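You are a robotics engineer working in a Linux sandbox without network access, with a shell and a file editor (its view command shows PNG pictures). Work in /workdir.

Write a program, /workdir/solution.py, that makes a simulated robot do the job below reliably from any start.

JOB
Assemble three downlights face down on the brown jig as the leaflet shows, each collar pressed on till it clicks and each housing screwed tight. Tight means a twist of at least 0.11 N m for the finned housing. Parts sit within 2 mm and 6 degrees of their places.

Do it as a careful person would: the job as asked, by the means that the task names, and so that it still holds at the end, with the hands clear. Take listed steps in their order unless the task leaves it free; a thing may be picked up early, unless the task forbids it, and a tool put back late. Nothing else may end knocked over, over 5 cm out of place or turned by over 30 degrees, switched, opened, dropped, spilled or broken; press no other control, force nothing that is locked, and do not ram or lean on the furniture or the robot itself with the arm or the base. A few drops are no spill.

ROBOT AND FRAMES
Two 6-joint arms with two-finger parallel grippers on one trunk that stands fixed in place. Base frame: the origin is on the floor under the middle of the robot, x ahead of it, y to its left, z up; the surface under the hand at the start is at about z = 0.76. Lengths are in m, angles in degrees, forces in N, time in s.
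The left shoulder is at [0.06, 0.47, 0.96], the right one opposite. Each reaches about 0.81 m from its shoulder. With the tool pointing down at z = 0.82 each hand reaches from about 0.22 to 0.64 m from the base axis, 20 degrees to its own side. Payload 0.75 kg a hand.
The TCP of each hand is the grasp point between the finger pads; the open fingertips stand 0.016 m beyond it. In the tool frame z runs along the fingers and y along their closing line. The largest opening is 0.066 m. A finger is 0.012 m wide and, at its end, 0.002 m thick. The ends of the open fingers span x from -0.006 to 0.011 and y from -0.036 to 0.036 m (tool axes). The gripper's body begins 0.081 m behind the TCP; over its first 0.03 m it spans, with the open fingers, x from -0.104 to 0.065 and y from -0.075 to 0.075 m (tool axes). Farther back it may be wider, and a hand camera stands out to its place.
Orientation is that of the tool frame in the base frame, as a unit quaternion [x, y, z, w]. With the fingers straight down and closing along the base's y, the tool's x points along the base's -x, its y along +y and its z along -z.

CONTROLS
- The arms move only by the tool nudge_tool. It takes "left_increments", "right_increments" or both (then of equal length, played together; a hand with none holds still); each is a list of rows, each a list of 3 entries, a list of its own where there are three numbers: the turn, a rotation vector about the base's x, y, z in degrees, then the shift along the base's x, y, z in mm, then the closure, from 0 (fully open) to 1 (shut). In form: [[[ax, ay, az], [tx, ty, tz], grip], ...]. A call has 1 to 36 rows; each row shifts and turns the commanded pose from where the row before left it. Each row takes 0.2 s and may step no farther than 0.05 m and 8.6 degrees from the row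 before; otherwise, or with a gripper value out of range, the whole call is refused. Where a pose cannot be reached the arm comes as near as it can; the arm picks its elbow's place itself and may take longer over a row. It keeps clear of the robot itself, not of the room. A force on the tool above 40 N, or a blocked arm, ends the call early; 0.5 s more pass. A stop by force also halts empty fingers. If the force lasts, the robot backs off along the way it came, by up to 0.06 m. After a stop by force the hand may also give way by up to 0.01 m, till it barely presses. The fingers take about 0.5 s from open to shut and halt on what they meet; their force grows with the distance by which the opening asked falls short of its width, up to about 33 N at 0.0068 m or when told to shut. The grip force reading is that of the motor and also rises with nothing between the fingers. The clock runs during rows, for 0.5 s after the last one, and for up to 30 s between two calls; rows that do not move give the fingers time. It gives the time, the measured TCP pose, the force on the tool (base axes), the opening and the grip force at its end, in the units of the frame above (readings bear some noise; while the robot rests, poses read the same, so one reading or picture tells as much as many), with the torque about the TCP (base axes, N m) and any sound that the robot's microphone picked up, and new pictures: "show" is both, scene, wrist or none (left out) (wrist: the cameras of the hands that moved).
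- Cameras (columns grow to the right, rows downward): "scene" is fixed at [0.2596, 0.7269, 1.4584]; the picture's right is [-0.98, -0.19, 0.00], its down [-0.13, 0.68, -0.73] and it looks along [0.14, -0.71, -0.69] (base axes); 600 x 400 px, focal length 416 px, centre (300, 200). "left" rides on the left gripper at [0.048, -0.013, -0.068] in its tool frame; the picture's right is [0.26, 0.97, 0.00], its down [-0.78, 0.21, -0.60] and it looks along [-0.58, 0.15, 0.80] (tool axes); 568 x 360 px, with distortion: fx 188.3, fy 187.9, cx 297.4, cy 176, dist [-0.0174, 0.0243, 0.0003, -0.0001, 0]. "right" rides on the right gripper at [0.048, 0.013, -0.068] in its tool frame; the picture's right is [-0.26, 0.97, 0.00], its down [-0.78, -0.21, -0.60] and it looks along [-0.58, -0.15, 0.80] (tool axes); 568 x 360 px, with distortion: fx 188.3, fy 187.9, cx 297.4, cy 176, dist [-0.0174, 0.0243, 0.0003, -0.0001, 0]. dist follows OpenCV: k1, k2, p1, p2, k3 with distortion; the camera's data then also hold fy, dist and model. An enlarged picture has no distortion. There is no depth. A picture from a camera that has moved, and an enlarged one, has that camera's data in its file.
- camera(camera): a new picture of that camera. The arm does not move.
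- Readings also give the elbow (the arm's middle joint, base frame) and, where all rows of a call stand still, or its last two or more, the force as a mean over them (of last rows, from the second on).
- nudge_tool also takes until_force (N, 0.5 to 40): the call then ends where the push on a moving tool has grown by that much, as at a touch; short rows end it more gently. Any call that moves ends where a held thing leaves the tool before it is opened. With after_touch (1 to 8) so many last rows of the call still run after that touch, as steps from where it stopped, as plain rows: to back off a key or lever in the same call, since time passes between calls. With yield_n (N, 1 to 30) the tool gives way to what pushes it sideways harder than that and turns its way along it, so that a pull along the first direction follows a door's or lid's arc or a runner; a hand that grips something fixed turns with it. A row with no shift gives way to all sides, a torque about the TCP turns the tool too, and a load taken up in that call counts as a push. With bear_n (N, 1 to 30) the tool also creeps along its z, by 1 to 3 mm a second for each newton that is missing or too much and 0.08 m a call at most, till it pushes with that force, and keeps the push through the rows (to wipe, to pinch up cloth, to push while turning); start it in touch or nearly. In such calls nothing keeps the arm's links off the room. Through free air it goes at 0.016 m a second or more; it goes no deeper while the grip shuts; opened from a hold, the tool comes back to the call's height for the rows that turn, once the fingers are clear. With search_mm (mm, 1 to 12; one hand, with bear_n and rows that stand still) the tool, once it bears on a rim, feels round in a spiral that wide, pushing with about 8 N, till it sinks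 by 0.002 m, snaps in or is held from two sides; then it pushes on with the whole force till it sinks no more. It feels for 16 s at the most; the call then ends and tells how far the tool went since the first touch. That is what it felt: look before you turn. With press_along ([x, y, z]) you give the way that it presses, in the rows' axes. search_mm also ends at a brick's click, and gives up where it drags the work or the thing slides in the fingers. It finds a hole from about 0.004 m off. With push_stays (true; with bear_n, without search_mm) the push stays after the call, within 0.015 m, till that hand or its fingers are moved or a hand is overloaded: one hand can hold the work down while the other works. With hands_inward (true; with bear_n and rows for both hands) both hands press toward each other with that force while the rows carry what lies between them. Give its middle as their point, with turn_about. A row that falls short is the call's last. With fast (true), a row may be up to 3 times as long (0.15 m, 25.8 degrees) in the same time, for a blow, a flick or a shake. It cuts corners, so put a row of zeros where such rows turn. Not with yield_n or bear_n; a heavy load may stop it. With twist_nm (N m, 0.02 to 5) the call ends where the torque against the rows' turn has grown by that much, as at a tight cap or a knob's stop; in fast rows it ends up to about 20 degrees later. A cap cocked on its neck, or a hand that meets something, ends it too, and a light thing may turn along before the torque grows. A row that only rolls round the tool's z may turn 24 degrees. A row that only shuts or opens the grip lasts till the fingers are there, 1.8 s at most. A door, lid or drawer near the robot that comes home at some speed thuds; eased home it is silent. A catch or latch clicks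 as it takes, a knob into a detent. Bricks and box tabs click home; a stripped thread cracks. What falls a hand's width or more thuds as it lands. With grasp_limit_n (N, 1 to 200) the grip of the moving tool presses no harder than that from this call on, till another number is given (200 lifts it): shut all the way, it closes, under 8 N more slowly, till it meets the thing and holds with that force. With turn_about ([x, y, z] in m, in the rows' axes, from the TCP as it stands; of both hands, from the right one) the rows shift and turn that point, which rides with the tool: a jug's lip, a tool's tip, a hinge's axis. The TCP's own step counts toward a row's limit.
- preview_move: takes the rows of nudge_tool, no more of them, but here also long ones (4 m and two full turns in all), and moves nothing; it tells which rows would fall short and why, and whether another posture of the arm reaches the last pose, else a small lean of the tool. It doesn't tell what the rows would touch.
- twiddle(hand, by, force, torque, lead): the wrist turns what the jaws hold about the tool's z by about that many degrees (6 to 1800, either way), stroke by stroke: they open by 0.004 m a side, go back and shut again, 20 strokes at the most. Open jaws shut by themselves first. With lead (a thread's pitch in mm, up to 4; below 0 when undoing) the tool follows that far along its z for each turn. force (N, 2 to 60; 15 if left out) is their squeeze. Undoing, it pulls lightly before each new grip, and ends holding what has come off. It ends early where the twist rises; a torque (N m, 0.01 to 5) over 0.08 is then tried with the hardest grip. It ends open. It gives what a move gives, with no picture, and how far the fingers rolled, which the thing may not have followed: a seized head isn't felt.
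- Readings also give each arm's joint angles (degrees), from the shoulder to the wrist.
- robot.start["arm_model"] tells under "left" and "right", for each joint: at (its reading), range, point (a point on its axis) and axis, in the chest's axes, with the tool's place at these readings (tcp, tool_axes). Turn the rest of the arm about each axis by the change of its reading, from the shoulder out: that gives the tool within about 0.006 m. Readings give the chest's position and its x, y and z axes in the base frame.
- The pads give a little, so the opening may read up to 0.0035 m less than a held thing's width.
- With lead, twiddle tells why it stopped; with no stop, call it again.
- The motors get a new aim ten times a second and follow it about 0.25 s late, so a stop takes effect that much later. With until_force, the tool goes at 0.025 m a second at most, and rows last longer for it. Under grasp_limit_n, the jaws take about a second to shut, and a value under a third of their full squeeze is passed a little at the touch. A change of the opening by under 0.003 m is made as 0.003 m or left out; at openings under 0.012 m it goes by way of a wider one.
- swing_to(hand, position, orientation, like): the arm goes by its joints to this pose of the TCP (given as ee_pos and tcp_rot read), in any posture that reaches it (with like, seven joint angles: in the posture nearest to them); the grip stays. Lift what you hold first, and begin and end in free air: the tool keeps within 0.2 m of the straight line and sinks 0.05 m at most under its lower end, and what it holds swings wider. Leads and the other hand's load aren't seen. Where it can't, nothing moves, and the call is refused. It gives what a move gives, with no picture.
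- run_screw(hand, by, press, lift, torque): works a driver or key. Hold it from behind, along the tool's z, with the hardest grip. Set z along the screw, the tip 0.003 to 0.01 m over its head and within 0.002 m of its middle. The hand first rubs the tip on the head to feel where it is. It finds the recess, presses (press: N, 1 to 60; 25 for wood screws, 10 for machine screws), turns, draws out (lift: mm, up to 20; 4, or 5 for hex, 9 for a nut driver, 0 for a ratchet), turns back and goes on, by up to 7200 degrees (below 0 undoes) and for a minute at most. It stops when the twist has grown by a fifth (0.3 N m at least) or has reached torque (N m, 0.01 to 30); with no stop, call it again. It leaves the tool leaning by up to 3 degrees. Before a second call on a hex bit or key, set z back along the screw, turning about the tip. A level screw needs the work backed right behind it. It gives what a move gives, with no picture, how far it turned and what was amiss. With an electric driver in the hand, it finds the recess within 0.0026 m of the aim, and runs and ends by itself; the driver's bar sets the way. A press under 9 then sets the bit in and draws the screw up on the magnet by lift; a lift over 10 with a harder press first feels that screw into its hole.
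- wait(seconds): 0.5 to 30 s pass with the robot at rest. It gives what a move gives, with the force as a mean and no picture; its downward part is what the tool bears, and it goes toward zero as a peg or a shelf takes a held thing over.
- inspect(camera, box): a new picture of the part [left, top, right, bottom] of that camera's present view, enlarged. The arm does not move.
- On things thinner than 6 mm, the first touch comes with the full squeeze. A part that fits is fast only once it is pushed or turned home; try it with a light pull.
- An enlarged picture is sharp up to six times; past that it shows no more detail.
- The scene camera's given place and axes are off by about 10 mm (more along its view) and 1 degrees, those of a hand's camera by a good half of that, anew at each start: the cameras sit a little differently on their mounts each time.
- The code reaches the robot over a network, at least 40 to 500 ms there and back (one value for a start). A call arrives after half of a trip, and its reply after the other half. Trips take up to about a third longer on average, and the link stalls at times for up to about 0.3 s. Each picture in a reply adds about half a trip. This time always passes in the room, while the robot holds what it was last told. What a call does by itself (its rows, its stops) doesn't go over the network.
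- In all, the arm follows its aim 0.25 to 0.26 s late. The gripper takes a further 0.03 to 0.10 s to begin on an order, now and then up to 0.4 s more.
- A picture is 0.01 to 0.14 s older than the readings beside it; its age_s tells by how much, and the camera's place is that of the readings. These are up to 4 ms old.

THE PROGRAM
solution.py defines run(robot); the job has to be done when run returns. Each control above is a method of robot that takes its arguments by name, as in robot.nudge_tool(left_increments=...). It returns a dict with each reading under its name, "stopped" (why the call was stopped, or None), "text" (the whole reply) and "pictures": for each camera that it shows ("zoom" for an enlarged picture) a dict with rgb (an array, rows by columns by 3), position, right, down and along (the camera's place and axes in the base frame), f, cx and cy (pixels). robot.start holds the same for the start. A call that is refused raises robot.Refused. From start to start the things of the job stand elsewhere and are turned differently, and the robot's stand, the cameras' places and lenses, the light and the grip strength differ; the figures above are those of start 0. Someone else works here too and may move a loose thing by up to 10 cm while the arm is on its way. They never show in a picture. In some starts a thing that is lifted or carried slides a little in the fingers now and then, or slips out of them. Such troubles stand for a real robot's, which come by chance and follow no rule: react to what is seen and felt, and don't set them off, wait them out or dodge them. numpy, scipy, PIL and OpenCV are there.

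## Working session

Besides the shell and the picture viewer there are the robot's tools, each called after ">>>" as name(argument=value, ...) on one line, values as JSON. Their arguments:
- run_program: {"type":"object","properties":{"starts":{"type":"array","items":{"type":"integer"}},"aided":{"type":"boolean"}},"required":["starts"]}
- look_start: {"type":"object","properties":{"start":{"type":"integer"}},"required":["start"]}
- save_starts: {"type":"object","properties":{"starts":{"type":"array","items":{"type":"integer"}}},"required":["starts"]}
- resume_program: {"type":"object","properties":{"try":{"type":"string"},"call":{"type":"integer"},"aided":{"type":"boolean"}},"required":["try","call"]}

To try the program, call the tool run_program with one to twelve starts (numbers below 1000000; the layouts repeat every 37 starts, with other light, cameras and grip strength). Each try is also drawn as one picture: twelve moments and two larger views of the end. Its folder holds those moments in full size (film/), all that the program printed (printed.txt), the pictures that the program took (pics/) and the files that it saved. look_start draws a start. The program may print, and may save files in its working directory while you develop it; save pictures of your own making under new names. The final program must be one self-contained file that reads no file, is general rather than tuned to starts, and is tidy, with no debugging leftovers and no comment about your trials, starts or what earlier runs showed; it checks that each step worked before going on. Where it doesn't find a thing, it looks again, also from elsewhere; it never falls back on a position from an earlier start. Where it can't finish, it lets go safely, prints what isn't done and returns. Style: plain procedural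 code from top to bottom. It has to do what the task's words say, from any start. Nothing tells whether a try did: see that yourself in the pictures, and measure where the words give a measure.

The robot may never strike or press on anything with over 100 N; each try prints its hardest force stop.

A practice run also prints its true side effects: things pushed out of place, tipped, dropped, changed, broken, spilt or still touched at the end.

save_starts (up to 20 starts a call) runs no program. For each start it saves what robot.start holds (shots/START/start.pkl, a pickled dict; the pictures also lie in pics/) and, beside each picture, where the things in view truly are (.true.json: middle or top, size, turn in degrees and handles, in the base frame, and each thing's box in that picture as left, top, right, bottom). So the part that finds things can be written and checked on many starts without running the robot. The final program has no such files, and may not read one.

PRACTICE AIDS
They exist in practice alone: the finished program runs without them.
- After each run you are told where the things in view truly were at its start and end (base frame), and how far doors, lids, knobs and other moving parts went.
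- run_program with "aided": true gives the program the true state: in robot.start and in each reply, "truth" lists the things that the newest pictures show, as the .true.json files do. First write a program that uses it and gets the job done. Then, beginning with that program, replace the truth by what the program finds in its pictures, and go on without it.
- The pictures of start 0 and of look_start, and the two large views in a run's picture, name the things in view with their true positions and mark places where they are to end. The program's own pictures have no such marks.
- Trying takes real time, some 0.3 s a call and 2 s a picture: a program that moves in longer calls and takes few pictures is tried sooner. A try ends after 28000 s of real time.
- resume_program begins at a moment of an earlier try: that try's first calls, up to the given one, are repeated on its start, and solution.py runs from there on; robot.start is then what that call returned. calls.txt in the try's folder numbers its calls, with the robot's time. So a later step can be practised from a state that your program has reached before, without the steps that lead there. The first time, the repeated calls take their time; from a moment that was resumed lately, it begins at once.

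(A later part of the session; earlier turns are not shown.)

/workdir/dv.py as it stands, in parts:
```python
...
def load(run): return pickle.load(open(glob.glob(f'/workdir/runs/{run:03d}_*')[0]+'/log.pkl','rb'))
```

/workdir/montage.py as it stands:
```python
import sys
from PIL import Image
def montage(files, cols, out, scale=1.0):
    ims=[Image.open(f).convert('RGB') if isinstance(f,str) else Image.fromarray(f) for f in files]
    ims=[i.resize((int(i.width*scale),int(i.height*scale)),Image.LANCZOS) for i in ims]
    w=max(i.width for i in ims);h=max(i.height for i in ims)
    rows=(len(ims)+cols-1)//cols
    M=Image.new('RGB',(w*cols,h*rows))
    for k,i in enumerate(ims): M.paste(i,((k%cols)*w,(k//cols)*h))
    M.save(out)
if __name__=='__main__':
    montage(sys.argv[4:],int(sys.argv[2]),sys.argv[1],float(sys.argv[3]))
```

```bash
cd /workdir && cat src/c_vision.py src/d_arm.py
```

```text
# ---------------------------------------------------------------- fitting shapes to pictures

def project(view, points):
    """Pixels and depths of world points."""
    local = (points - view['camera'][:3, 3]) @ view['camera'][:3, :3]
    depth = local[..., 2]
    return local[..., :2] / np.maximum(depth, 1e-3)[..., None] * view['f'] + view['centre'], depth


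def sample(image, pixels):
    """Values of an image at pixels of any shape; zero outside of it."""
    grid = pixels.reshape(-1, pixels.shape[-2], 2).astype(np.float32)
    values = cv2.remap(image, grid, None, cv2.INTER_LINEAR)
    return values.reshape(pixels.shape[:-1] + image.shape[2:])


def smooth(rgb, sigma):
    """The picture on a scale that gives edges in the shade the weight of those in the light."""
    return cv2.GaussianBlur(np.sqrt(rgb.astype(np.float32) + 8), (0, 0), sigma)


def edge_directions(image, faint):
    """Per pixel, cosine and sine of twice the edge normal's angle, fading out on faint edges."""
    dx = cv2.Sobel(image, cv2.CV_32F, 1, 0, scale=0.125)
    dy = cv2.Sobel(image, cv2.CV_32F, 0, 1, scale=0.125)
    xx, yy, xy = (dx * dx).sum(2), (dy * dy).sum(2), (dx * dy).sum(2)
    return np.dstack([xx - yy, 2 * xy]) / (xx + yy + faint ** 2)[..., None]


def edge_normals(view, points, tangents):
    pixels = project(view, points)[0]
    along = project(view, points + 1e-4 * tangents)[0] - pixels
    along /= np.linalg.norm(along, axis=1, keepdims=True) + 1e-12
    return pixels, np.c_[-along[:, 1], along[:, 0]]


def hidden(points, eye, shape, pose):
    """Which points the solid of a round shape hides from the eye."""
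    if shape['solid'] is None:
        return np.zeros(len(points), bool)
    local = inverse(pose)
    points, eye = apply(local, points), apply(local, eye)
    rays = (eye - points) / np.linalg.norm(eye - points, axis=1, keepdims=True)
    path = points[:, None] + rays[:, None] * (np.arange(0.7, 90, 0.7) * MM)[:, None]
    cells = np.stack([np.hypot(path[..., 0], path[..., 1]), path[..., 2]], -1) / CELL
    return sample(shape['solid'], cells).max(1) > 0


def visible_edges(view, shape, pose, others=()):
    """The edge points of a shape that the view shows, and their tangents, in the shape's frame."""
    world = apply(pose, shape['points'])
    pixels, depth = project(view, world)
    seen = (depth > 0.02) & (sample(view['free'], pixels) > 0)
    for other, place in ((shape, pose), *others):
        seen &= ~hidden(world, view['camera'][:3, 3], other, place)
    return shape['points'][seen], shape['tangents'][seen]


def shift_grid(wide, long, step, high=0.0):
    """Shifts on a grid that spans so many mm to either side along x, y and z."""
    axes = [np.arange(-(half // step), half // step + 1) * step for half in (wide, long, high)]
    return np.stack(np.meshgrid(*axes), -1).reshape(-1, 3) * MM


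def match(view, shape, pose, shifts, others=()):
    """How well the shape's edges lie along those of the picture, for each shift of the pose."""
    points, tangents = visible_edges(view, shape, pose, others)
    if len(points) < 12:
        return np.zeros(len(shifts))
    step = len(points) // 120 + 1
    world = apply(pose, points[::step])
    normals = edge_normals(view, world, tangents[::step] @ pose[:3, :3].T)[1]
    wanted = np.c_[normals[:, 0] ** 2 - normals[:, 1] ** 2, 2 * normals[:, 0] * normals[:, 1]]
    found = sample(view['directions'], project(view, world + shifts[:, None])[0])
    return (found * wanted).sum(2).mean(1)


def nearest_edges(view, pixels, normals, reach):
    """Distance along each normal to the best edge within reach, and how distinct that edge is."""
    steps = np.arange(-reach - 1.5, reach + 1.75, 0.5)
    tangents = np.c_[normals[:, 1], -normals[:, 0]]
    lines = pixels[:, None] + normals[:, None] * steps[:, None]
    profile = sum(sample(view['image'], lines + side * tangents[:, None]) for side in (-1.5, 0, 1.5)) / 3
    slope = np.linalg.norm(profile[:, 4:] - profile[:, :-4], axis=2)
    usable = cv2.erode(sample(view['free'], lines), np.ones((1, 5)))[:, 3:-3] > 0
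    before, here, after = slope[:, :-2], slope[:, 1:-1], slope[:, 2:]
    steps = steps[3:-3]
    peaks = (here >= before) & (here > after) & usable
    merit = peaks * np.sqrt(here) * np.exp(-(steps / reach) ** 2)
    best = np.arange(len(pixels)), merit.argmax(1)
    between = 0.25 * (before - after)[best] / np.minimum((before - 2 * here + after)[best], -1e-6)
    strength = (here * peaks)[best] ** 2
    return steps[best[1]] + np.clip(between, -0.5, 0.5), strength / (strength + 0.45 ** 2)


def refine(view, shape, guess, slack, reaches, others=(), start=None):
    """Fits a pose to the picture's edges; slack is how far the guess may be off, as shift and turn.

    The fit holds the pose, its covariance, and the share of the shape's visible edges that the
    picture bears out.
    """
    pose = guess if start is None else start
    for reach in reaches:
        points, tangents = visible_edges(view, shape, pose, others)
        if len(points) < 12:
            return {'pose': pose, 'share': 0.0, 'spread': np.diag(slack ** 2)}
        pixels, normals = edge_normals(view, apply(pose, points), tangents @ pose[:3, :3].T)
        gaps, strength = nearest_edges(view, pixels, normals, reach)
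        targets = pixels + normals * gaps[:, None]
        for _ in range(3):
            world = apply(pose, points)
            pixels, depth = project(view, world)
            gaps = ((targets - pixels) * normals).sum(1)
            toward = np.c_[normals * view['f'], -((pixels - view['centre']) * normals).sum(1)]
            toward = toward / depth[:, None] @ view['camera'][:3, :3].T
            slopes = np.c_[toward, np.cross(world - pose[:3, 3], toward)]
            weights = strength / (1 + (gaps / (0.25 * reach)) ** 2) / reach ** 2
            spread = np.linalg.inv(slopes.T @ (slopes * weights[:, None]) + np.diag(slack ** -2.0))
            step = spread @ (slopes.T @ (weights * gaps) - difference(pose, guess) / slack ** 2)
            pose = frame(pose[:3, 3] + step[:3], cv2.Rodrigues(step[3:])[0] @ pose[:3, :3])
    return {'pose': pose, 'share': float(np.mean(strength * (np.abs(gaps) < 1.2))), 'spread': spread}


# ---------------------------------------------------------------- moving the arms

OPEN = 0.066
PLAY = np.array([0.11, 0.92, 0.3, 0.17, 0.17, 0.12]) * DEG
SAG = np.array([0.0, -1.2, -0.35, 0.0, -0.1, 0.0]) * DEG


def new_arm(start, name):
    """What is known of an arm: its model, its errors and its latest state."""
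    side = 1 if name == 'left' else -1
    axes = [[0.25624 * side, 0.96661, 0], [-0.77551, 0.20571 * side, -0.59689], [-0.577, 0.15279 * side, 0.80233]]
    mount = frame([0.0475, -0.0126 * side, -0.0681 + 0.00075 * side],
                  Rotation.from_matrix(np.transpose(axes)).as_matrix())
    shoulder = np.round(np.add(start['arm_model'][name]['point'][1], start['chest position']), 3)
    arm = {'name': name, 'side': side, 'shoulder': shoulder, 'stated_mount': mount, 'mount': mount,
           'offsets': np.zeros(6), 'base': np.zeros(3), 'sag': SAG.copy(), 'play': PLAY.copy(), 'opening': OPEN}
    note(arm, start)
    return arm


def note(arm, reply):
    """Takes in a reply's readings; the joint angles are sharpened with the finer pose reading."""
    name, flip = arm['name'], -arm['side']
    a = reply[name + '_joint angles']
    q = np.array([flip * a[0], a[1] + ELBOW_BEND, a[3] - ELBOW_BEND, flip * a[4], a[5], flip * a[6]]) * DEG
    pose, jacobian = forward(arm['shoulder'], q)
    read = frame(reply[name + '_ee_pos'], Rotation.from_quat(reply[name + '_tcp_rot']).as_matrix())
    trust = np.repeat([1e4, 1.2e3], 3)
    slopes = jacobian * trust[:, None]
    arm['q'] = q + np.linalg.solve(slopes.T @ slopes + 1.6e3 ** 2 * np.eye(6), slopes.T @ (difference(read, pose) * trust))
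    arm['width'] = reply[name + '_width']
    arm['force'] = np.array(reply[name + '_contact_force'])
    arm['torque'] = np.array(reply[name + '_ft_torque'])


def tool_pose(arm, q=None):
    """Where the tool truly is at these joint readings (the present ones if left out)."""
    return shifted(forward(arm['shoulder'], (arm['q'] if q is None else q) + arm['offsets'])[0], arm['base'])


def joints_for(arm, pose):
    """The joint readings at which the tool truly has this pose."""
    return backward(arm['shoulder'] + arm['base'], pose) - arm['offsets']


def anchor(robot, arm):
    """Gives the arm an absolute command that keeps it where it is, for later rows to build on."""
    arm['command'] = arm['q'] + arm['sag']
    arm['aim'] = forward(arm['shoulder'], arm['command'])[0]
    note(arm, robot.swing_to(hand=arm['name'], position=arm['aim'][:3, 3].tolist(),
                             orientation=Rotation.from_matrix(arm['aim'][:3, :3]).as_quat().tolist()))


def drive(robot, arm, commands, **options):
    """Plays joint commands, one to a row, and returns the last reply."""
    rows = []
    for command in commands:
        step = difference(forward(arm['shoulder'], command)[0], arm['aim'])
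        shift, turn = np.round(step[:3] / MM, 1), np.round(step[3:] / DEG, 2)
        arm['aim'] = frame(arm['aim'][:3, 3] + shift * MM, cv2.Rodrigues(turn * DEG)[0] @ arm['aim'][:3, :3])
        rows.append([turn.tolist(), shift.tolist(), float(1 - arm['opening'] / OPEN)])
    arm['command'] = commands[-1]
    for first in range(0, len(rows), 36):
        reply = robot.nudge_tool(**{arm['name'] + '_increments': rows[first:first + 36]}, **options)
        note(arm, reply)
        if reply['stopped']:
            break
    if reply['stopped'] or 'bear_n' in options:
        anchor(robot, arm)
    return reply


def ramp(arm, start, end, pace):
    """Joint angles from start to end, easing in and out, with the tool at most pace per row."""
    poses = [forward(arm['shoulder'], start + (end - start) * s)[0] for s in np.linspace(0, 1, 5)]
    steps = np.array([difference(b, a) for a, b in zip(poses, poses[1:])])
    length = 4 * max(np.linalg.norm(steps[:, :3], axis=1).max() / pace,
                     np.linalg.norm(steps[:, 3:], axis=1).max() / (8 * DEG))
    speeds = np.r_[0.4, np.ones(int(length)), 0.6, 0.2]
    return [start + (end - start) * s for s in np.cumsum(speeds) / speeds.sum()]


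def move(robot, arm, *poses, pace=0.04, **options):
    """Takes the tool through true poses, with the joints' sag and friction made up for."""
    commands, here = [], arm['q']
    for pose in poses:
        goal = joints_for(arm, pose)
        way = np.clip((goal - here) / (0.1 * DEG), -1, 1)
        lead = arm['sag'] + way * arm['play']
        commands += [q + lead for q in [here] + ramp(arm, here, goal, pace)]
        start, here = here, goal
    reply = drive(robot, arm, commands + [commands[-1], goal + arm['sag']], **options)
    LOG.append(('move', arm['name'], start, goal, lead, arm['q'], arm['force']))
    return reply


def pointing(tip, heading, lean):
    """The tool pose that has the fingertips' middle at tip."""
    axes = leaning(heading, lean)
    return frame(tip - axes @ [0.003, 0, FINGERTIP], axes)


def bearing(arm, point):
    """Heading from the arm's shoulder to a point."""
    return np.arctan2(point[1] - arm['shoulder'][1], point[0] - arm['shoulder'][0])


def reaches(arm, pose):
    """Whether the arm can take this pose with its elbow and wrist still clearly bent."""
    q = joints_for(arm, pose) / DEG
    return bool(q[2] > 18 and abs(q[3]) < 100 and 20 < q[4] < 120 and abs(q[5]) < 165)


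def within_reach(arm, pose):
    """The pose, drawn toward the shoulder as far as the arm needs it."""
    inward = about_z(bearing(arm, pose[:3, 3])) @ [-0.01, 0, 0]
    while joints_for(arm, pose)[2] < 22 * DEG:
        pose = shifted(pose, inward)
    return pose


def park(robot, arm):
    """Lifts the hand and takes it to the front of its own shoulder, out of the other's way."""
    rest = pointing(arm['shoulder'] + [0.27, 0, 0.02], 0, 0)
    here = tool_pose(arm)
    lift = max(0.0, 0.92 - here[2, 3])
    move(robot, arm, *([shifted(here, lift * UP)] if lift else []), rest)


# ---------------------------------------------------------------- looking

WHOLE = (0, 0, 568, 360)


def look(robot, arm, box):
    """A picture of the hand's camera with its true pose and with the fingers masked out."""
    picture = robot.inspect(camera=arm['name'], box=[int(edge) for edge in box])['pictures']['zoom']
    axes = Rotation.from_matrix(np.transpose([picture['right'], picture['down'], picture['along']])).as_matrix()
    q = backward(arm['shoulder'], frame(picture['position'], axes) @ inverse(arm['stated_mount']))
    rgb = np.asarray(picture['rgb'])
    view = {'rgb': rgb, 'f': picture['f'], 'centre': np.array([picture['cx'], picture['cy']]), 'q': q,
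            'image': smooth(rgb, 0.8), 'directions': edge_directions(smooth(rgb, 1.4), 0.1)}
    return place_view(view, arm)


def place_view(view, arm):
    """Gives a view the poses that the arm's calibration implies, and its mask."""
    view['tool'] = tool_pose(arm, view['q'])
    view['camera'] = view['tool'] @ arm['mount']
    view['free'] = np.pad(np.ones(np.subtract(view['rgb'].shape[:2], 4), np.uint8), 2)
    for side in (-1, 1):
        pixels = project(view, apply(view['tool'], finger_corners(arm['width'], side)))[0]
        hull = cv2.convexHull(np.clip(pixels, -2e4, 2e4).astype(np.int32))
        cv2.fillConvexPoly(view['free'], hull, 0)
        cv2.polylines(view['free'], [hull], True, 0, int(3 + view['f'] / 70))
    return view


def look_at(robot, arm, points):
    """An enlarged picture that holds all of these world points."""
    whole = {'camera': tool_pose(arm) @ arm['mount'], 'f': 188.0, 'centre': np.array([297.0, 176.0])}
    pixels = np.clip(project(whole, points)[0], 0, [568, 360])
    low, high = pixels.min(0), pixels.max(0)
    half = np.array([284, 180]) * np.clip(((high - low + 8) / [568, 360]).max(), 0.2, 1)
    middle = np.clip((low + high) / 2, half, [568, 360] - half)
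    return look(robot, arm, np.r_[middle - half, middle + half])


def on_plane(view, pixels, height):
    """The world points at this height that the pixels show."""
    rays = np.c_[(pixels - view['centre']) / view['f'], np.ones(len(pixels))] @ view['camera'][:3, :3].T
    return view['camera'][:3, 3] + rays * ((height - view['camera'][2, 3]) / np.minimum(rays[:, 2:], -1e-3))
```

```bash
cd /workdir && cat src/e_calibration.py dbg.py exp.py dv.py; ls runs
```

```text
# ---------------------------------------------------------------- finding the jig and calibrating on it

JIG_SEARCH = ((0.39, 0.05), (0.34, 0.0), (0.44, 0.12), (0.32, 0.15), (0.36, -0.05))
CALIBRATION_VIEWS = (  # station (1 is the one nearest to the arm), heading from the radial, lean, tip height
    (0.6, 0, 12, 0.92), (1, -45, 8, 0.87), (1, 50, 8, 0.87), (0.7, 35, 28, 0.86), (0.7, -40, 28, 0.86),
    (0, 0, 32, 0.86), (1, 0, -5, 0.86), (0, -20, 20, 0.87), (0, 25, 22, 0.87))
CALIBRATION_BOX = (127, 0, 467, 215)


def fit_fingers(view):
    """The gripper's pose as this view has it, from the outline of the open fingers."""
    dark = cv2.GaussianBlur(np.clip(view['rgb'].max(2), 45, 85).astype(np.float32), (0, 0), view['f'] / 160)
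    dark = np.dstack([dark / 12] * 3)
    bare = {**view, 'free': np.pad(np.ones(np.subtract(dark.shape[:2], 4), np.uint8), 2)}
    rough = {**bare, 'image': dark, 'directions': edge_directions(dark, 0.1)}
    shape = finger_shape(OPEN)
    shifts = shift_grid(13, 13, 1, 13) @ view['camera'][:3, :3].T
    start = shifted(view['tool'], shifts[match(rough, shape, view['tool'], shifts).argmax()])
    slack = np.repeat([20 * MM, 3 * DEG], 3)
    start = refine(rough, shape, view['tool'], slack, (12, 7, 4), start=start)['pose']
    return refine(bare, shape, view['tool'], slack, (2.5, 1.5), start=start)


def fit_jig(view, guess, margin):
    """The jig's pose as this view has it, given that it lies within margin of the guess."""
    red, green, blue = np.moveaxis(cv2.GaussianBlur(view['rgb'], (0, 0), 1).astype(np.float32), 2, 0)
    brown = (red > 1.25 * green + 3) & (red > 1.4 * blue) & (red > 40)
    places = on_plane(view, np.argwhere(brown)[:, ::-1], TABLE + JIG_TOP * MM)
    brown[brown] = (np.abs(places - guess[:3, 3])[:, :2] < np.array([-JIG_NEAR, JIG_END]) * MM + margin).all(1)
    count, labels, stats, _ = cv2.connectedComponentsWithStats(brown.astype(np.uint8))
    if count < 2 or stats[1:, cv2.CC_STAT_AREA].max() < 1500:
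        return {'share': 0.0}
    board = np.argwhere(labels == 1 + stats[1:, cv2.CC_STAT_AREA].argmax())[:, ::-1]
    filled = np.zeros(view['rgb'].shape, np.float32)
    cv2.fillConvexPoly(filled, cv2.convexHull(board.astype(np.int32)), (3, 3, 3))
    rough = {**view, 'image': cv2.GaussianBlur(filled, (0, 0), 1.5)}
    slack = np.array([margin, margin, 0.01, 2 * DEG, 2 * DEG, 4 * DEG])
    outline = jig_shape(apply(inverse(guess), view['camera'][:3, 3]), bosses=False)
    start = refine(rough, outline, guess, slack, (100, 60, 40, 25, 15, 8))['pose']
    shape = jig_shape(apply(inverse(start), view['camera'][:3, 3]))
    return refine(view, shape, guess, 4 * slack, (8, 5, 3, 2, 1.5), start=start)


def sighting(view, fit, is_jig):
    """A fit with what is needed to compare it with a model of the arm."""
    wobble = np.diag(np.repeat([0.3 * MM, 0.08 * DEG] if is_jig else [0.3 * MM, 0.5 * DEG], 3))
    wobble[:3, 3:] = np.cross(wobble[3:, 3:], fit['pose'][:3, 3] - view['tool'][:3, 3]).T
    weight = np.linalg.inv(np.linalg.cholesky(fit['spread'] + wobble @ wobble.T))
    return {'q': view['q'], 'camera': view['camera'], 'pose': fit['pose'], 'weight': weight, 'is_jig': is_jig}


def solve_errors(arm, sightings, jig):
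    """Finds the joint offsets, base shift and camera mount that explain the sightings; returns the misfit."""
    stated = arm['stated_mount']
    slack = np.r_[np.array([3, 0.7, 0.7, 2.5, 2.5, 2.5]) * DEG, 0.03, 0.03, 0.01, np.repeat([6 * MM, 0.7 * DEG], 3)]

    def misfit(scaled):
        x = scaled * slack
        arm['offsets'], arm['base'] = x[:6], x[6:9]
        arm['mount'] = frame(stated[:3, 3] + x[9:12], cv2.Rodrigues(x[12:])[0] @ stated[:3, :3])
        errors = []
        for seen in sightings:
            in_tool = inverse(tool_pose(arm, seen['q'])) @ jig if seen['is_jig'] else np.eye(4)
            error = seen['weight'] @ difference(seen['camera'] @ inverse(arm['mount']) @ in_tool, seen['pose'])
            errors.append(error / (1 + error @ error / 25) ** 0.25)
        return np.r_[np.ravel(errors), scaled]

    errors = misfit(least_squares(misfit, np.zeros(15), max_nfev=8).x)[:-15].reshape(-1, 6)
    return np.sqrt(np.mean(errors[[seen['is_jig'] for seen in sightings]] ** 2, axis=1))


def calibrate(robot, arm, jig):
    """Finds the jig (unless it is known) and, on it, the arm's errors. Returns the jig's pose or None."""
    sightings = []

    def sight(box, guess, margin):
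        view = look(robot, arm, box)
        fingers = fit_fingers(view)
        if fingers['share'] > 0.8:
            sightings.append(sighting(view, fingers, False))
            arm['mount'] = inverse(fingers['pose']) @ view['camera']
        board = fit_jig(place_view(view, arm), guess, margin)
        LOG.append(('cal', arm['name'], view, board, fingers))
        if board['share'] > 0.55:
            sightings.append(sighting(view, board, True))
        return board['share'] > 0.55

    for x, y in JIG_SEARCH:
        move(robot, arm, pointing(np.array([x, y * arm['side'], 0.97]), 0, 16 * DEG))
        if sight(WHOLE, *((frame([0.49, 0, TABLE]), 0.14) if jig is None else (jig, 0.06))):
            break
    else:
        return None
    if jig is None:
        jig = frame([*sightings[-1]['pose'][:2, 3], TABLE])
    solve_errors(arm, sightings, jig)
    for station, turn, lean, height in CALIBRATION_VIEWS:
        tip = np.r_[jig[:2, 3] + [0, station * arm['side'] * PITCH * MM], height]
        move(robot, arm, within_reach(arm, pointing(tip, bearing(arm, tip) + turn * DEG, lean * DEG)))
        sight(CALIBRATION_BOX, jig, 0.04)
        misfits = solve_errors(arm, sightings, jig)
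    print(arm['name'], len(sightings), misfits.round(1), arm['offsets'] / DEG, arm['base'] / MM, difference(arm['mount'], arm['stated_mount']) / np.repeat([MM, DEG], 3))
    return jig if (misfits < 2).sum() >= 5 else None


import pickle,time
LOG=[]
np.set_printoptions(precision=2,suppress=True,linewidth=200)
def slim(x):
    if isinstance(x,dict): return {k:slim(v) for k,v in x.items() if k not in('image','directions','solid')}
    if isinstance(x,(list,tuple)): return [slim(v) for v in x]
    return x
def save(): pickle.dump(slim(LOG),open('log.pkl','wb'))
SURVEY=[(x,y,lean) for y in (0.1,0.4) for x,lean in ((0.29,0),(0.43,12),(0.56,25))]
def run(robot):
    arms={n:new_arm(robot.start,n) for n in ('left','right')}
    for a in arms.values(): anchor(robot,a); park(robot,a)
    jig=None
    for a in arms.values():
        jig=calibrate(robot,a,jig); print(jig[:3,3])
        LOG.append(('arm',dict(a),jig))
        ys=(0.12,0.42) if a['side']>0 else (-0.1,-0.34,-0.58)
        for k,y in enumerate(ys):
            for x,lean in ((0.28,0),(0.43,10),(0.56,24))[::1-2*(k%2)]:
                pose=pointing(np.array([x,y,0.95]),0,lean*DEG)
                while not reaches(a,pose): pose=shifted(pose,about_z(bearing(a,pose[:3,3]))@[-0.01,0,0])
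                move(robot,a,pose); LOG.append(('survey',a['name'],look(robot,a,(117,0,477,228))))
        park(robot,a)
    save()
"""dev helpers: loads the src pieces into one namespace"""
import glob,pickle,json,sys,os
exec(''.join(open(f).read() for f in sorted(glob.glob('/workdir/src/*.py'))))
from montage import montage
np.set_printoptions(precision=3,suppress=True,linewidth=200)
def truth(s):
    seen={}
    for f in glob.glob(f'/workdir/shots/{s%37}/pics/*.true.json'):
        for t in json.load(open(f))['things']: seen[(t['name'],tuple(t['centre']))]=t
    return list(seen.values())
exec(open('/workdir/cal15.py').read().split('def qof')[0]); CELL=0.2e-3
SH={'left':np.array([0.06,0.47,0.96]),'right':np.array([0.06,-0.47,0.96])}
def nominal(h):
    s=1 if h=='right' else -1
    R=np.array([[-0.25624*s,0.96661,0],[-0.77551,-0.20571*s,-0.59689],[-0.577,-0.15279*s,0.80233]]).T
    return frame([0.0475,0.0126*s,-0.06885 if s>0 else -0.06735],Rotation.from_matrix(R).as_matrix())
def oldview(shot,mask=True):
    tag,h,p,cmd,r=shot; c=CAL[h]
    C=frame(p['position'],Rotation.from_matrix(np.array([p['right'],p['down'],p['along']]).T).as_matrix()); M=nominal(h)
    q=backward(SH[h],C@inverse(M)); T=shifted(forward(SH[h],q+c[:6])[0],c[12:])
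    M=frame(M[:3,3]+c[6:9],cv2.Rodrigues(c[9:12])[0]@M[:3,:3])
    free=np.zeros(p['rgb'].shape[:2],'u1'); free[3:-3,3:-3]=1
    im=smooth(p['rgb'],0.8)
    return dict(rgb=p['rgb'],f=p['f'],centre=np.array([p['cx'],p['cy']]),camera=T@M,tool=T,mount=M,free=free,image=im,directions=edge_directions(smooth(p['rgb'],1.5),0.12),width=r[h+'_width'],tag=tag,hand=h)
def draw(view,items,scale=2):
    im=cv2.resize(view['rgb'],None,fx=scale,fy=scale,interpolation=cv2.INTER_CUBIC)
    for P,col in items:
        for u,v in project(view,P)[0]:
            if abs(u)<2000 and abs(v)<2000: cv2.circle(im,(int((u+.5)*scale*16-8),int((v+.5)*scale*16-8)),14,col,-1,cv2.LINE_AA,4)
    return im
def maskfingers(v):
    for side in (-1,1):
        px=project(v,apply(v['tool']@frame([0,0.0013,0]),finger_corners(v['width'],side)))[0]
        hull=cv2.convexHull(np.clip(px,-2e4,2e4).astype(np.int32)); cv2.fillConvexPoly(v['free'],hull,0); cv2.polylines(v['free'],[hull],True,0,int(v['f']*0.02))
    return v
LOG=[]
def fat(v):
    v['image']=smooth(v['rgb'],0.8); v['directions']=edge_directions(smooth(v['rgb'],1.4),0.1); return v
def load(run): return pickle.load(open(glob.glob(f'/workdir/runs/{run:03d}_*')[0]+'/log.pkl','rb'))
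002_start15
003_start15
004_start15
005_start15
006_start15
007_start15
008_start15
009_start15
010_start15
011_start15
012_start15
013_start15
014_start15
015_start15
016_start15
017_start15
018_start15
019_start15
020_start15
021_start15
022_start15
023_start15
024_start0
024_start1
024_start2
024_start3
024_start4
024_start5
024_start6
024_start7
```

```bash
cd /workdir && cat montage.py && cat > s1.py <<'E'
from dv import *
import sys
s=int(sys.argv[1])
L=pickle.load(open(f'runs/024_start{s}/log.pkl','rb'))
V=[e for e in L if e[0]=='survey']
ims=[e[2]['rgb'] for e in V]
print(len(ims),ims[0].shape,[ (e[1],e[2]['camera'][:3,3].round(2),round(e[2]['f'])) for e in V])
rows=[np.hstack(ims[i:i+3]) for i in range(0,15,3)]
cv2.imwrite('v/s1.png',np.vstack(rows)[...,::-1])
E
python s1.py 0; cat shots/0/pics/*scene.true.json | head -c 1500
```

```text
import sys
from PIL import Image
def montage(files, cols, out, scale=1.0):
    ims=[Image.open(f).convert('RGB') if isinstance(f,str) else Image.fromarray(f) for f in files]
    ims=[i.resize((int(i.width*scale),int(i.height*scale)),Image.LANCZOS) for i in ims]
    w=max(i.width for i in ims);h=max(i.height for i in ims)
    rows=(len(ims)+cols-1)//cols
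    M=Image.new('RGB',(w*cols,h*rows))
    for k,i in enumerate(ims): M.paste(i,((k%cols)*w,(k//cols)*h))
    M.save(out)
if __name__=='__main__':
    montage(sys.argv[4:],int(sys.argv[2]),sys.argv[1],float(sys.argv[3]))
15 (357, 568, 3) [('left', array([0.23, 0.11, 1.05]), 295), ('left', array([0.36, 0.11, 1.03]), 295), ('left', array([0.48, 0.11, 1.01]), 295), ('left', array([0.47, 0.41, 1.02]), 295), ('left', array([0.36, 0.41, 1.04]), 295), ('left', array([0.23, 0.41, 1.05]), 295), ('right', array([ 0.23, -0.09,  1.03]), 295), ('right', array([ 0.37, -0.09,  1.02]), 295), ('right', array([ 0.48, -0.09,  1.01]), 295), ('right', array([ 0.48, -0.33,  1.01]), 295), ('right', array([ 0.37, -0.33,  1.03]), 295), ('right', array([ 0.23, -0.33,  1.04]), 295), ('right', array([ 0.23, -0.57,  1.03]), 295), ('right', array([ 0.37, -0.57,  1.02]), 295), ('right', array([ 0.48, -0.57,  1.01]), 295)]
{"time_s": 0.0, "things": [{"name": "trim ring", "centre": [0.274, 0.132, 0.766], "size": [0.088, 0.07, 0.013], "yaw": 2.0, "tilt": 0, "foot_top_z": [0.76, 0.773], "box": [324, 227, 365, 252]}, {"name": "small bowl", "centre": [0.388, 0.307, 0.773], "size": [0.044, 0.044, 0.026], "yaw": 72.0, "tilt": 0, "foot_top_z": [0.76, 0.786], "box": [264, 285, 287, 309]}, {"name": "led module", "centre": [0.393, -0.308, 0.765], "size": [0.03, 0.029, 0.01], "yaw": -129.0, "tilt": 0, "foot_top_z": [0.76, 0.769], "box": [319, 120, 326, 125]}, {"name": "trim ring", "centre": [0.394, 0.181, 0.766], "size": [0.088, 0.07, 0.013], "yaw": 84.0, "tilt": 0, "foot_top_z": [0.76, 0.773], "box": [270, 231, 303, 264]}, {"name": "small bowl", "centre": [0.303, 0.323, 0.773], "size": [0.044, 0.044, 0.026], "yaw": -97.0, "tilt": 0, "foot_top_z": [0.76, 0.786], "box": [306, 299, 330, 324]}, {"name": "spot lens",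 "centre": [0.356, -0.027, 0.765], "size": [0.027, 0.026, 0.01], "yaw": 72.0, "tilt": 0, "foot_top_z": [0.76, 0.77]}, {"name": "led module", "centre": [0.556, -0.003, 0.765], "size": [0.03, 0.029, 0.01], "yaw": 162.0, "tilt": 0, "foot_top_z": [0.76, 0.769], "box": [232, 176, 244, 186]}, {"name": "trim ring", "centre": [0.523, 0.19, 0.766], "size": [0.088, 0.07, 0.013], "yaw": 23.0, "tilt": 0, "foot_top_z": [0.76, 0.773], "box": [206, 230, 247, 255]}, {"name": "small bowl", "centre": [0.413, 0.399, 0.773], "size": [0.044, 0.044, 0.026], "yaw": 155.0, "tilt": 0, "foot_top_z": [0.76, 0.786], "box": [2
```

View /workdir/v/s1.png

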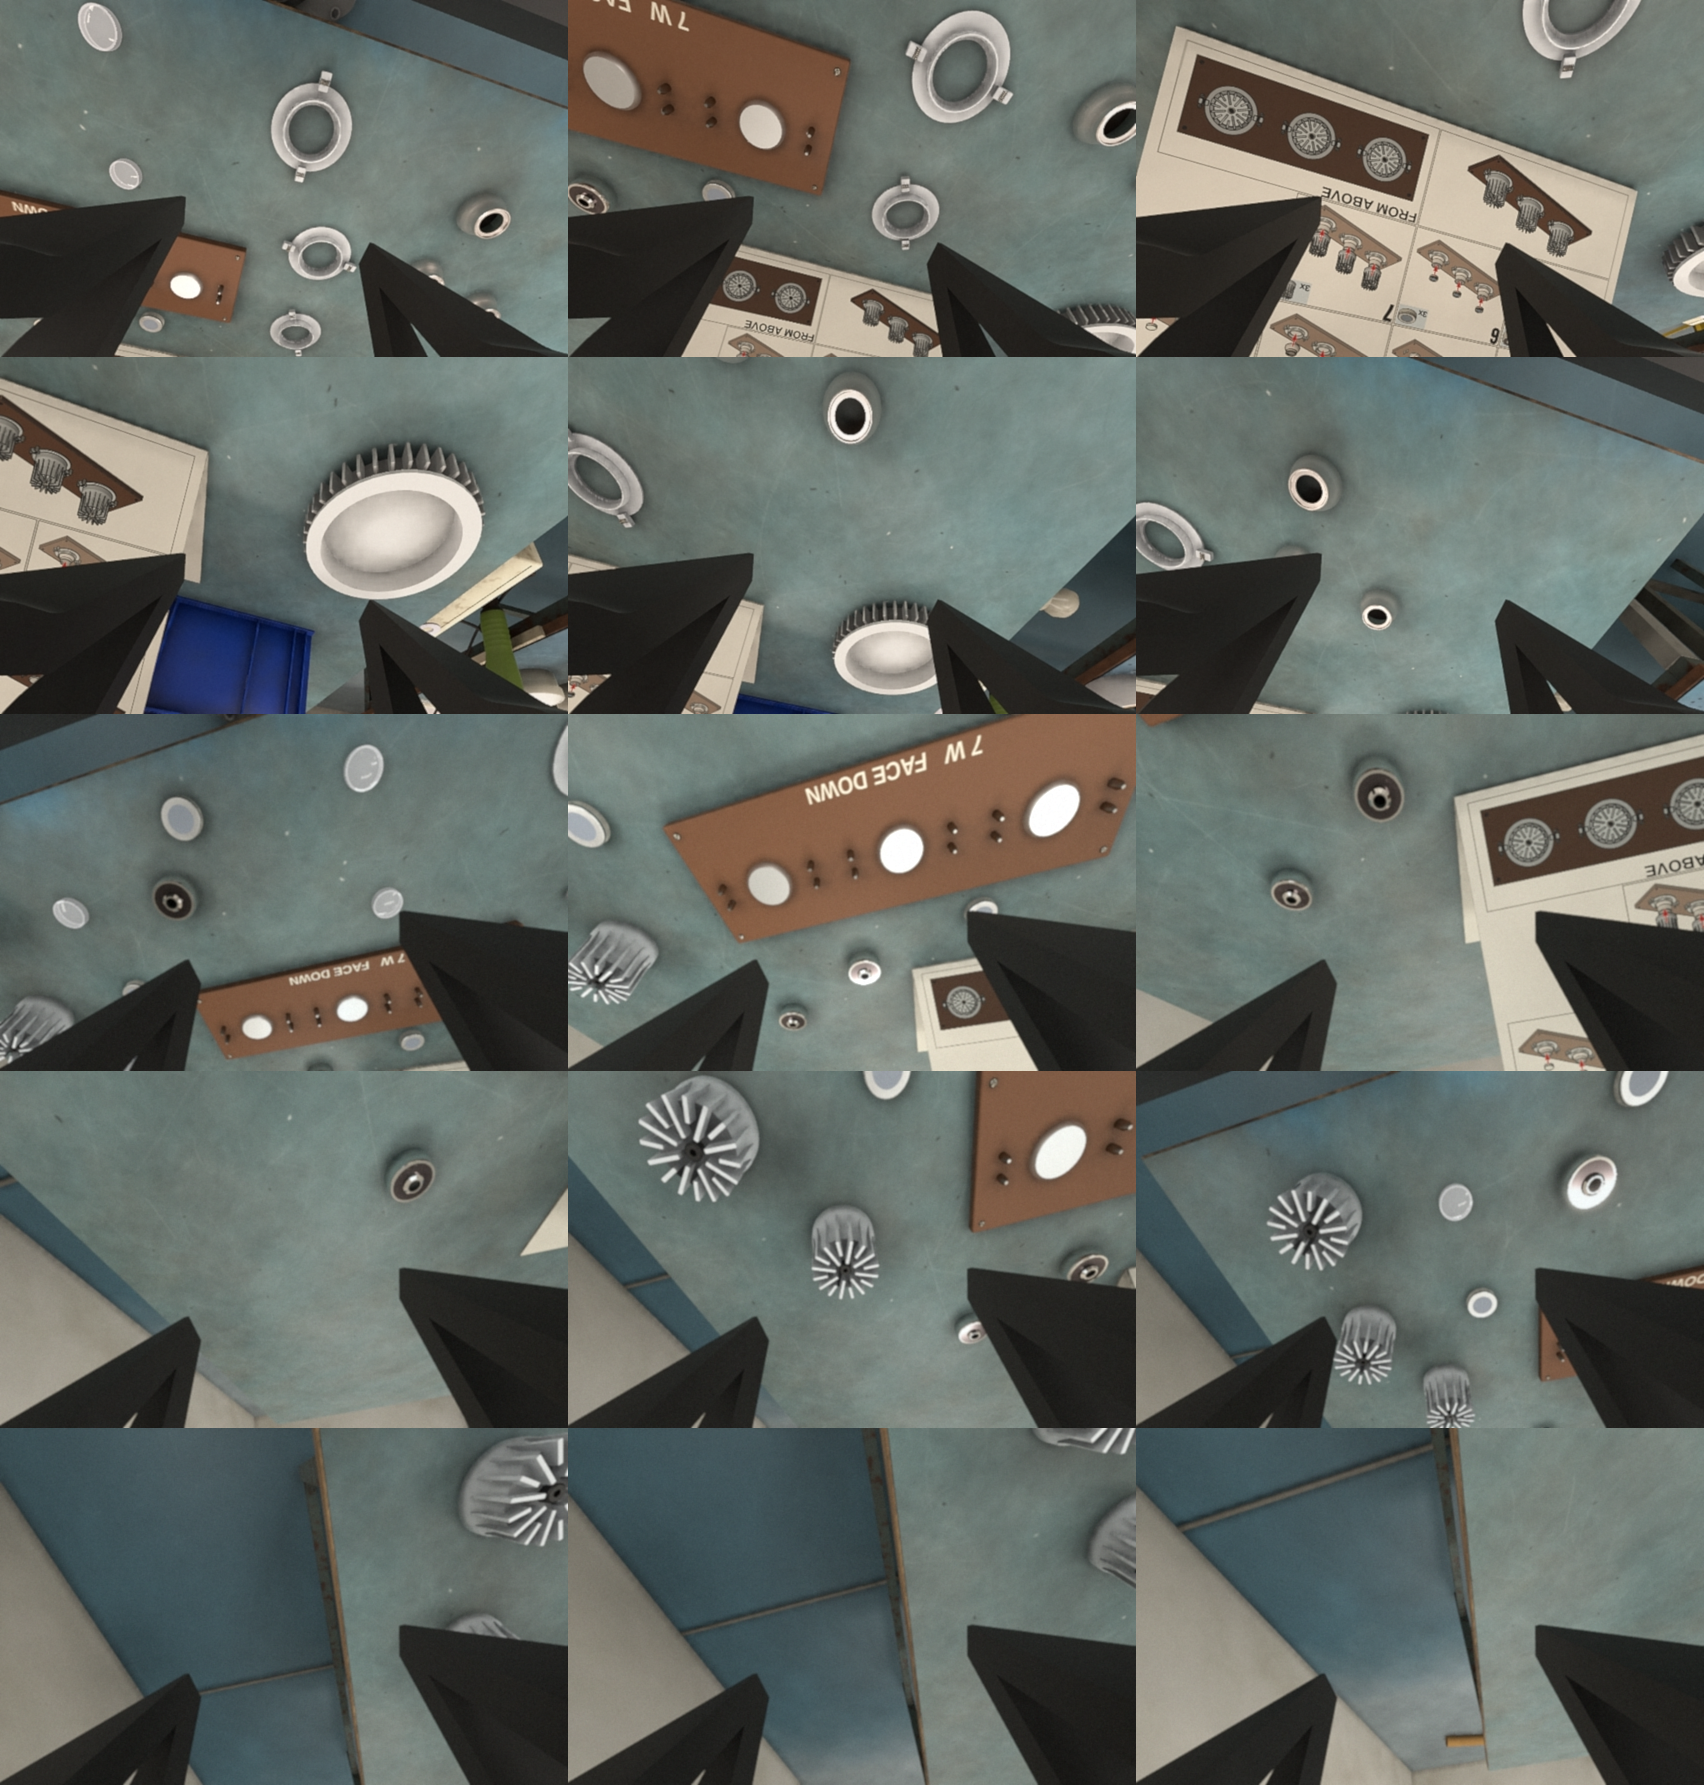

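```bash
cd /workdir && cat src/*.py dbg.py exp.py > solution.py && python -c "import solution"
```

```text
(no output)
```

>>> run_program(starts=[8,9,10,11])

```text
start 8: the program crashed; ended at 30 s after 14 calls; force stops 0; side effects: none; picture: runs/025_start8/film.png
truly, at the start (base frame, m): trim ring middle [0.303, 0.252, 0.766], turned 151.0 degrees; small bowl middle [0.58, 0.166, 0.773], turned -121.0 degrees; spot lens middle [0.35, -0.158, 0.765], turned -90.0 degrees; led module middle [0.244, -0.317, 0.765], turned -109.0 degrees; trim ring middle [0.418, -0.009, 0.766], turned 21.0 degrees; small bowl middle [0.263, 0.139, 0.773], turned -94.0 degrees; led module middle [0.37, -0.274, 0.765], turned 12.0 degrees; trim ring middle [0.456, 0.305, 0.766], turned -156.0 degrees; small bowl middle [0.575, -0.041, 0.773], turned 16.0 degrees; spot lens middle [0.253, -0.087, 0.765], turned -138.0 degrees; led module middle [0.276, -0.658, 0.765], turned 138.0 degrees; small collar middle [0.305, -0.246, 0.771], turned -27.0 degrees; finned housing middle [0.388, -0.637, 0.791], turned -55.0 degrees; small collar middle [0.452, -0.45, 0.771], turned -65.0 degrees; finned housing middle [0.342, -0.457, 0.791], turned 131.0 degrees; small collar middle [0.599, -0.282, 0.771], turned -104.0 degrees
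truly, at the end (base frame, m): trim ring middle [0.303, 0.252, 0.766], turned 151.0 degrees; small bowl middle [0.58, 0.166, 0.773], turned -121.0 degrees; spot lens middle [0.35, -0.158, 0.765], turned -90.0 degrees; led module middle [0.244, -0.317, 0.765], turned -109.0 degrees; trim ring middle [0.418, -0.009, 0.766], turned 21.0 degrees; small bowl middle [0.263, 0.139, 0.773], turned -94.0 degrees; spot lens middle [0.273, -0.374, 0.765], turned -87.0 degrees; led module middle [0.37, -0.274, 0.765], turned 12.0 degrees; trim ring middle [0.456, 0.305, 0.766], turned -156.0 degrees; small bowl middle [0.575, -0.041, 0.773], turned 16.0 degrees; spot lens middle [0.253, -0.087, 0.765], turned -138.0 degrees; led module middle [0.276, -0.658, 0.765], turned 138.0 degrees; small collar middle [0.305, -0.246, 0.771], turned -27.0 degrees; finned housing middle [0.388, -0.637, 0.791], turned -55.0 degrees; small collar middle [0.452, -0.45, 0.771], turned -65.0 degrees; finned housing middle [0.342, -0.457, 0.791], turned 131.0 degrees
Traceback (most recent call last):
  File "solution.py", line 579, in run
    jig=calibrate(robot,a,jig); print(jig[:3,3])
                                      ~~~^^^^^^
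TypeError: 'NoneType' object is not subscriptable

start 9: the program ran to its end; ended at 135 s after 76 calls; force stops 0; side effects: none; picture: runs/025_start9/film.png
truly, at the start (base frame, m): trim ring middle [0.283, 0.273, 0.766], turned 57.0 degrees; small bowl middle [0.313, 0.113, 0.773], turned -114.0 degrees; spot lens middle [0.297, 0.029, 0.765], turned 144.0 degrees; led module middle [0.544, -0.345, 0.765], turned 71.0 degrees; trim ring middle [0.4, 0.229, 0.766], turned -109.0 degrees; small bowl middle [0.506, 0.426, 0.773], turned 87.0 degrees; led module middle [0.254, -0.213, 0.765], turned 174.0 degrees; trim ring middle [0.513, 0.256, 0.766], turned -84.0 degrees; small bowl middle [0.358, 0.455, 0.773], turned 18.0 degrees; spot lens middle [0.319, -0.278, 0.765], turned -2.0 degrees; led module middle [0.337, -0.038, 0.765], turned 55.0 degrees; small collar middle [0.405, -0.251, 0.771], turned -84.0 degrees; finned housing middle [0.338, -0.152, 0.791], turned 51.0 degrees; small collar middle [0.567, -0.145, 0.771], turned -9.0 degrees; finned housing middle [0.593, -0.228, 0.791], turned -35.0 degrees; small collar middle [0.504, -0.263, 0.771], turned -15.0 degrees
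truly, at the end (base frame, m): trim ring middle [0.283, 0.273, 0.766], turned 57.0 degrees; small bowl middle [0.313, 0.113, 0.773], turned -114.0 degrees; led module middle [0.544, -0.345, 0.765], turned 71.0 degrees; trim ring middle [0.4, 0.229, 0.766], turned -109.0 degrees; small bowl middle [0.506, 0.426, 0.773], turned 87.0 degrees; led module middle [0.254, -0.213, 0.765], turned 174.0 degrees; trim ring middle [0.513, 0.256, 0.766], turned -84.0 degrees; small bowl middle [0.358, 0.455, 0.773], turned 18.0 degrees; spot lens middle [0.319, -0.278, 0.765], turned -2.0 degrees; led module middle [0.337, -0.038, 0.765], turned 55.0 degrees; small collar middle [0.405, -0.251, 0.771], turned -84.0 degrees; finned housing middle [0.338, -0.152, 0.791], turned 51.0 degrees; small collar middle [0.567, -0.145, 0.771], turned -9.0 degrees; finned housing middle [0.593, -0.228, 0.791], turned -35.0 degrees; small collar middle [0.504, -0.263, 0.771], turned -15.0 degrees; finned housing middle [0.396, -0.334, 0.791], turned -111.0 degrees
left 20 [0.8 0.9 1.  0.9 1.2 0.8 1.2 0.9 0.6 1.5] [-0.63  0.43 -0.25  2.99 -0.09 -2.04] [-14.36  -7.98   0.45] [-2.52 -7.31 -4.9  -0.92  0.5   0.13]
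[ 0.46 -0.03  0.76]
right 19 [2.2 0.7 1.2 0.9 1.3 1.3 1.1 1.3 0.7] [ 1.27  0.4  -0.1  -4.81  1.02  1.58] [-9.58 -0.12  0.47] [-3.42 -1.51  3.47  0.28 -0.12  0.34]
[ 0.46 -0.03  0.76]

start 10: the program ran to its end; ended at 143 s after 76 calls; force stops 0; side effects: none; picture: runs/025_start10/film.png
truly, at the start (base frame, m): trim ring middle [0.333, 0.337, 0.766], turned 169.0 degrees; small bowl middle [0.35, 0.528, 0.773], turned 28.0 degrees; led module middle [0.316, -0.082, 0.765], turned -71.0 degrees; trim ring middle [0.331, 0.217, 0.766], turned -145.0 degrees; small bowl middle [0.337, 0.448, 0.773], turned -8.0 degrees; spot lens middle [0.259, 0.101, 0.765], turned 125.0 degrees; led module middle [0.503, -0.118, 0.765], turned -6.0 degrees; trim ring middle [0.53, 0.308, 0.766], turned -71.0 degrees; small bowl middle [0.435, 0.425, 0.773], turned 152.0 degrees; led module middle [0.617, -0.004, 0.765], turned 145.0 degrees; small collar middle [0.537, -0.313, 0.771], turned -78.0 degrees; finned housing middle [0.404, -0.359, 0.791], turned 105.0 degrees; small collar middle [0.38, -0.078, 0.771], turned -149.0 degrees; finned housing middle [0.357, -0.255, 0.791], turned -123.0 degrees; small collar middle [0.371, -0.013, 0.771], turned 10.0 degrees; finned housing middle [0.598, -0.087, 0.791], turned -90.0 degrees
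truly, at the end (base frame, m): trim ring middle [0.333, 0.337, 0.766], turned 169.0 degrees; small bowl middle [0.35, 0.528, 0.773], turned 28.0 degrees; led module middle [0.316, -0.082, 0.765], turned -71.0 degrees; trim ring middle [0.331, 0.217, 0.766], turned -145.0 degrees; small bowl middle [0.337, 0.448, 0.773], turned -8.0 degrees; led module middle [0.503, -0.118, 0.765], turned -6.0 degrees; trim ring middle [0.53, 0.308, 0.766], turned -71.0 degrees; small bowl middle [0.435, 0.425, 0.773], turned 152.0 degrees; led module middle [0.617, -0.004, 0.765], turned 145.0 degrees; small collar middle [0.537, -0.313, 0.771], turned -78.0 degrees; finned housing middle [0.404, -0.359, 0.791], turned 105.0 degrees; small collar middle [0.38, -0.078, 0.771], turned -149.0 degrees; finned housing middle [0.357, -0.255, 0.791], turned -123.0 degrees; small collar middle [0.371, -0.013, 0.771], turned 10.0 degrees; finned housing middle [0.598, -0.087, 0.791], turned -90.0 degrees
left 20 [2.5 0.6 0.5 0.6 0.7 0.4 0.8 0.5 0.3 1.1] [ 1.38 -0.66  0.04 -4.   -0.45 -0.6 ] [15.2   9.06 -4.22] [-5.3  -6.44  0.95  0.15 -0.2  -0.15]
[0.49 0.08 0.76]
right 20 [0.6 0.8 1.3 0.9 0.8 1.5 0.8 0.7 1.9 0.6] [ 0.14  0.37 -0.12 -0.7  -2.45 -2.94] [9.51 4.94 2.21] [-8.97 -4.44 11.06  0.37  0.26  0.06]
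[0.49 0.08 0.76]

start 11: the program ran to its end; ended at 169 s after 76 calls; force stops 0; side effects: none; picture: runs/025_start11/film.png
truly, at the start (base frame, m): trim ring middle [0.298, 0.406, 0.766], turned 113.0 degrees; small bowl middle [0.243, 0.208, 0.773], turned -6.0 degrees; spot lens middle [0.3, 0.069, 0.765], turned 176.0 degrees; led module middle [0.3, -0.16, 0.765], turned 94.0 degrees; trim ring middle [0.408, 0.343, 0.766], turned 2.0 degrees; small bowl middle [0.428, 0.421, 0.773], turned 11.0 degrees; spot lens middle [0.287, 0.131, 0.765], turned 24.0 degrees; led module middle [0.308, 0.29, 0.765], turned 127.0 degrees; trim ring middle [0.52, 0.317, 0.766], turned -13.0 degrees; small bowl middle [0.53, 0.456, 0.773], turned 153.0 degrees; led module middle [0.389, -0.334, 0.765], turned -102.0 degrees; small collar middle [0.256, -0.371, 0.771], turned 133.0 degrees; finned housing middle [0.29, -0.286, 0.791], turned 130.0 degrees; small collar middle [0.632, -0.029, 0.771], turned -20.0 degrees; finned housing middle [0.392, -0.25, 0.791], turned 139.0 degrees; small collar middle [0.572, -0.156, 0.771], turned 82.0 degrees
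truly, at the end (base frame, m): trim ring middle [0.298, 0.406, 0.766], turned 113.0 degrees; small bowl middle [0.243, 0.208, 0.773], turned -6.0 degrees; led module middle [0.3, -0.16, 0.765], turned 94.0 degrees; trim ring middle [0.408, 0.343, 0.766], turned 2.0 degrees; small bowl middle [0.428, 0.421, 0.773], turned 11.0 degrees; spot lens middle [0.287, 0.131, 0.765], turned 24.0 degrees; led module middle [0.308, 0.29, 0.765], turned 127.0 degrees; trim ring middle [0.52, 0.317, 0.766], turned -13.0 degrees; small bowl middle [0.53, 0.456, 0.773], turned 153.0 degrees; led module middle [0.389, -0.334, 0.765], turned -102.0 degrees; small collar middle [0.256, -0.371, 0.771], turned 133.0 degrees; finned housing middle [0.29, -0.286, 0.791], turned 130.0 degrees; small collar middle [0.632, -0.029, 0.771], turned -20.0 degrees; finned housing middle [0.392, -0.25, 0.791], turned 139.0 degrees; small collar middle [0.572, -0.156, 0.771], turned 82.0 degrees; finned housing middle [0.678, -0.19, 0.791], turned -68.0 degrees
left 20 [2.6 0.5 0.9 0.6 0.8 0.4 0.5 0.7 0.3 1.2] [-0.   -0.03 -0.57  0.22  2.37 -1.78] [  8.82 -13.24  -3.03] [-3.07  0.13  1.92 -0.09 -0.13 -0.37]
[0.48 0.06 0.76]
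right 20 [0.6 0.6 1.  0.8 0.6 1.1 0.9 0.5 2.3 0.5] [ 0.44  0.31 -0.39 -1.56  0.55  0.9 ] [  5.62 -13.87  -0.32] [-6.21 -2.    5.91 -0.11  0.39 -0.04]
[0.48 0.06 0.76]
```

```bash
cd /workdir && cat runs/025_start8/calls.txt | cut -c1-150; ls runs/025_start8/pics; python montage.py v/a.png 3 1 runs/025_start8/pics/*zoom*.png 2>&1 | tail -1
```

```text
1 0.9 s swing_to
2 5.2 s nudge_tool
3 6.3 s swing_to
4 10.3 s nudge_tool
5 15.1 s nudge_tool
6 15.4 s inspect
7 18.1 s nudge_tool
8 18.5 s inspect
9 21.6 s nudge_tool
10 22.1 s inspect
11 25.2 s nudge_tool
12 25.6 s inspect
13 29.5 s nudge_tool
14 29.9 s inspect
000_left.json
000_left.png
000_right.json
000_right.png
000_scene.json
000_scene.png
008_zoom.json
008_zoom.png
011_zoom.json
011_zoom.png
014_zoom.json
014_zoom.png
016_zoom.json
016_zoom.png
019_zoom.json
019_zoom.png
```

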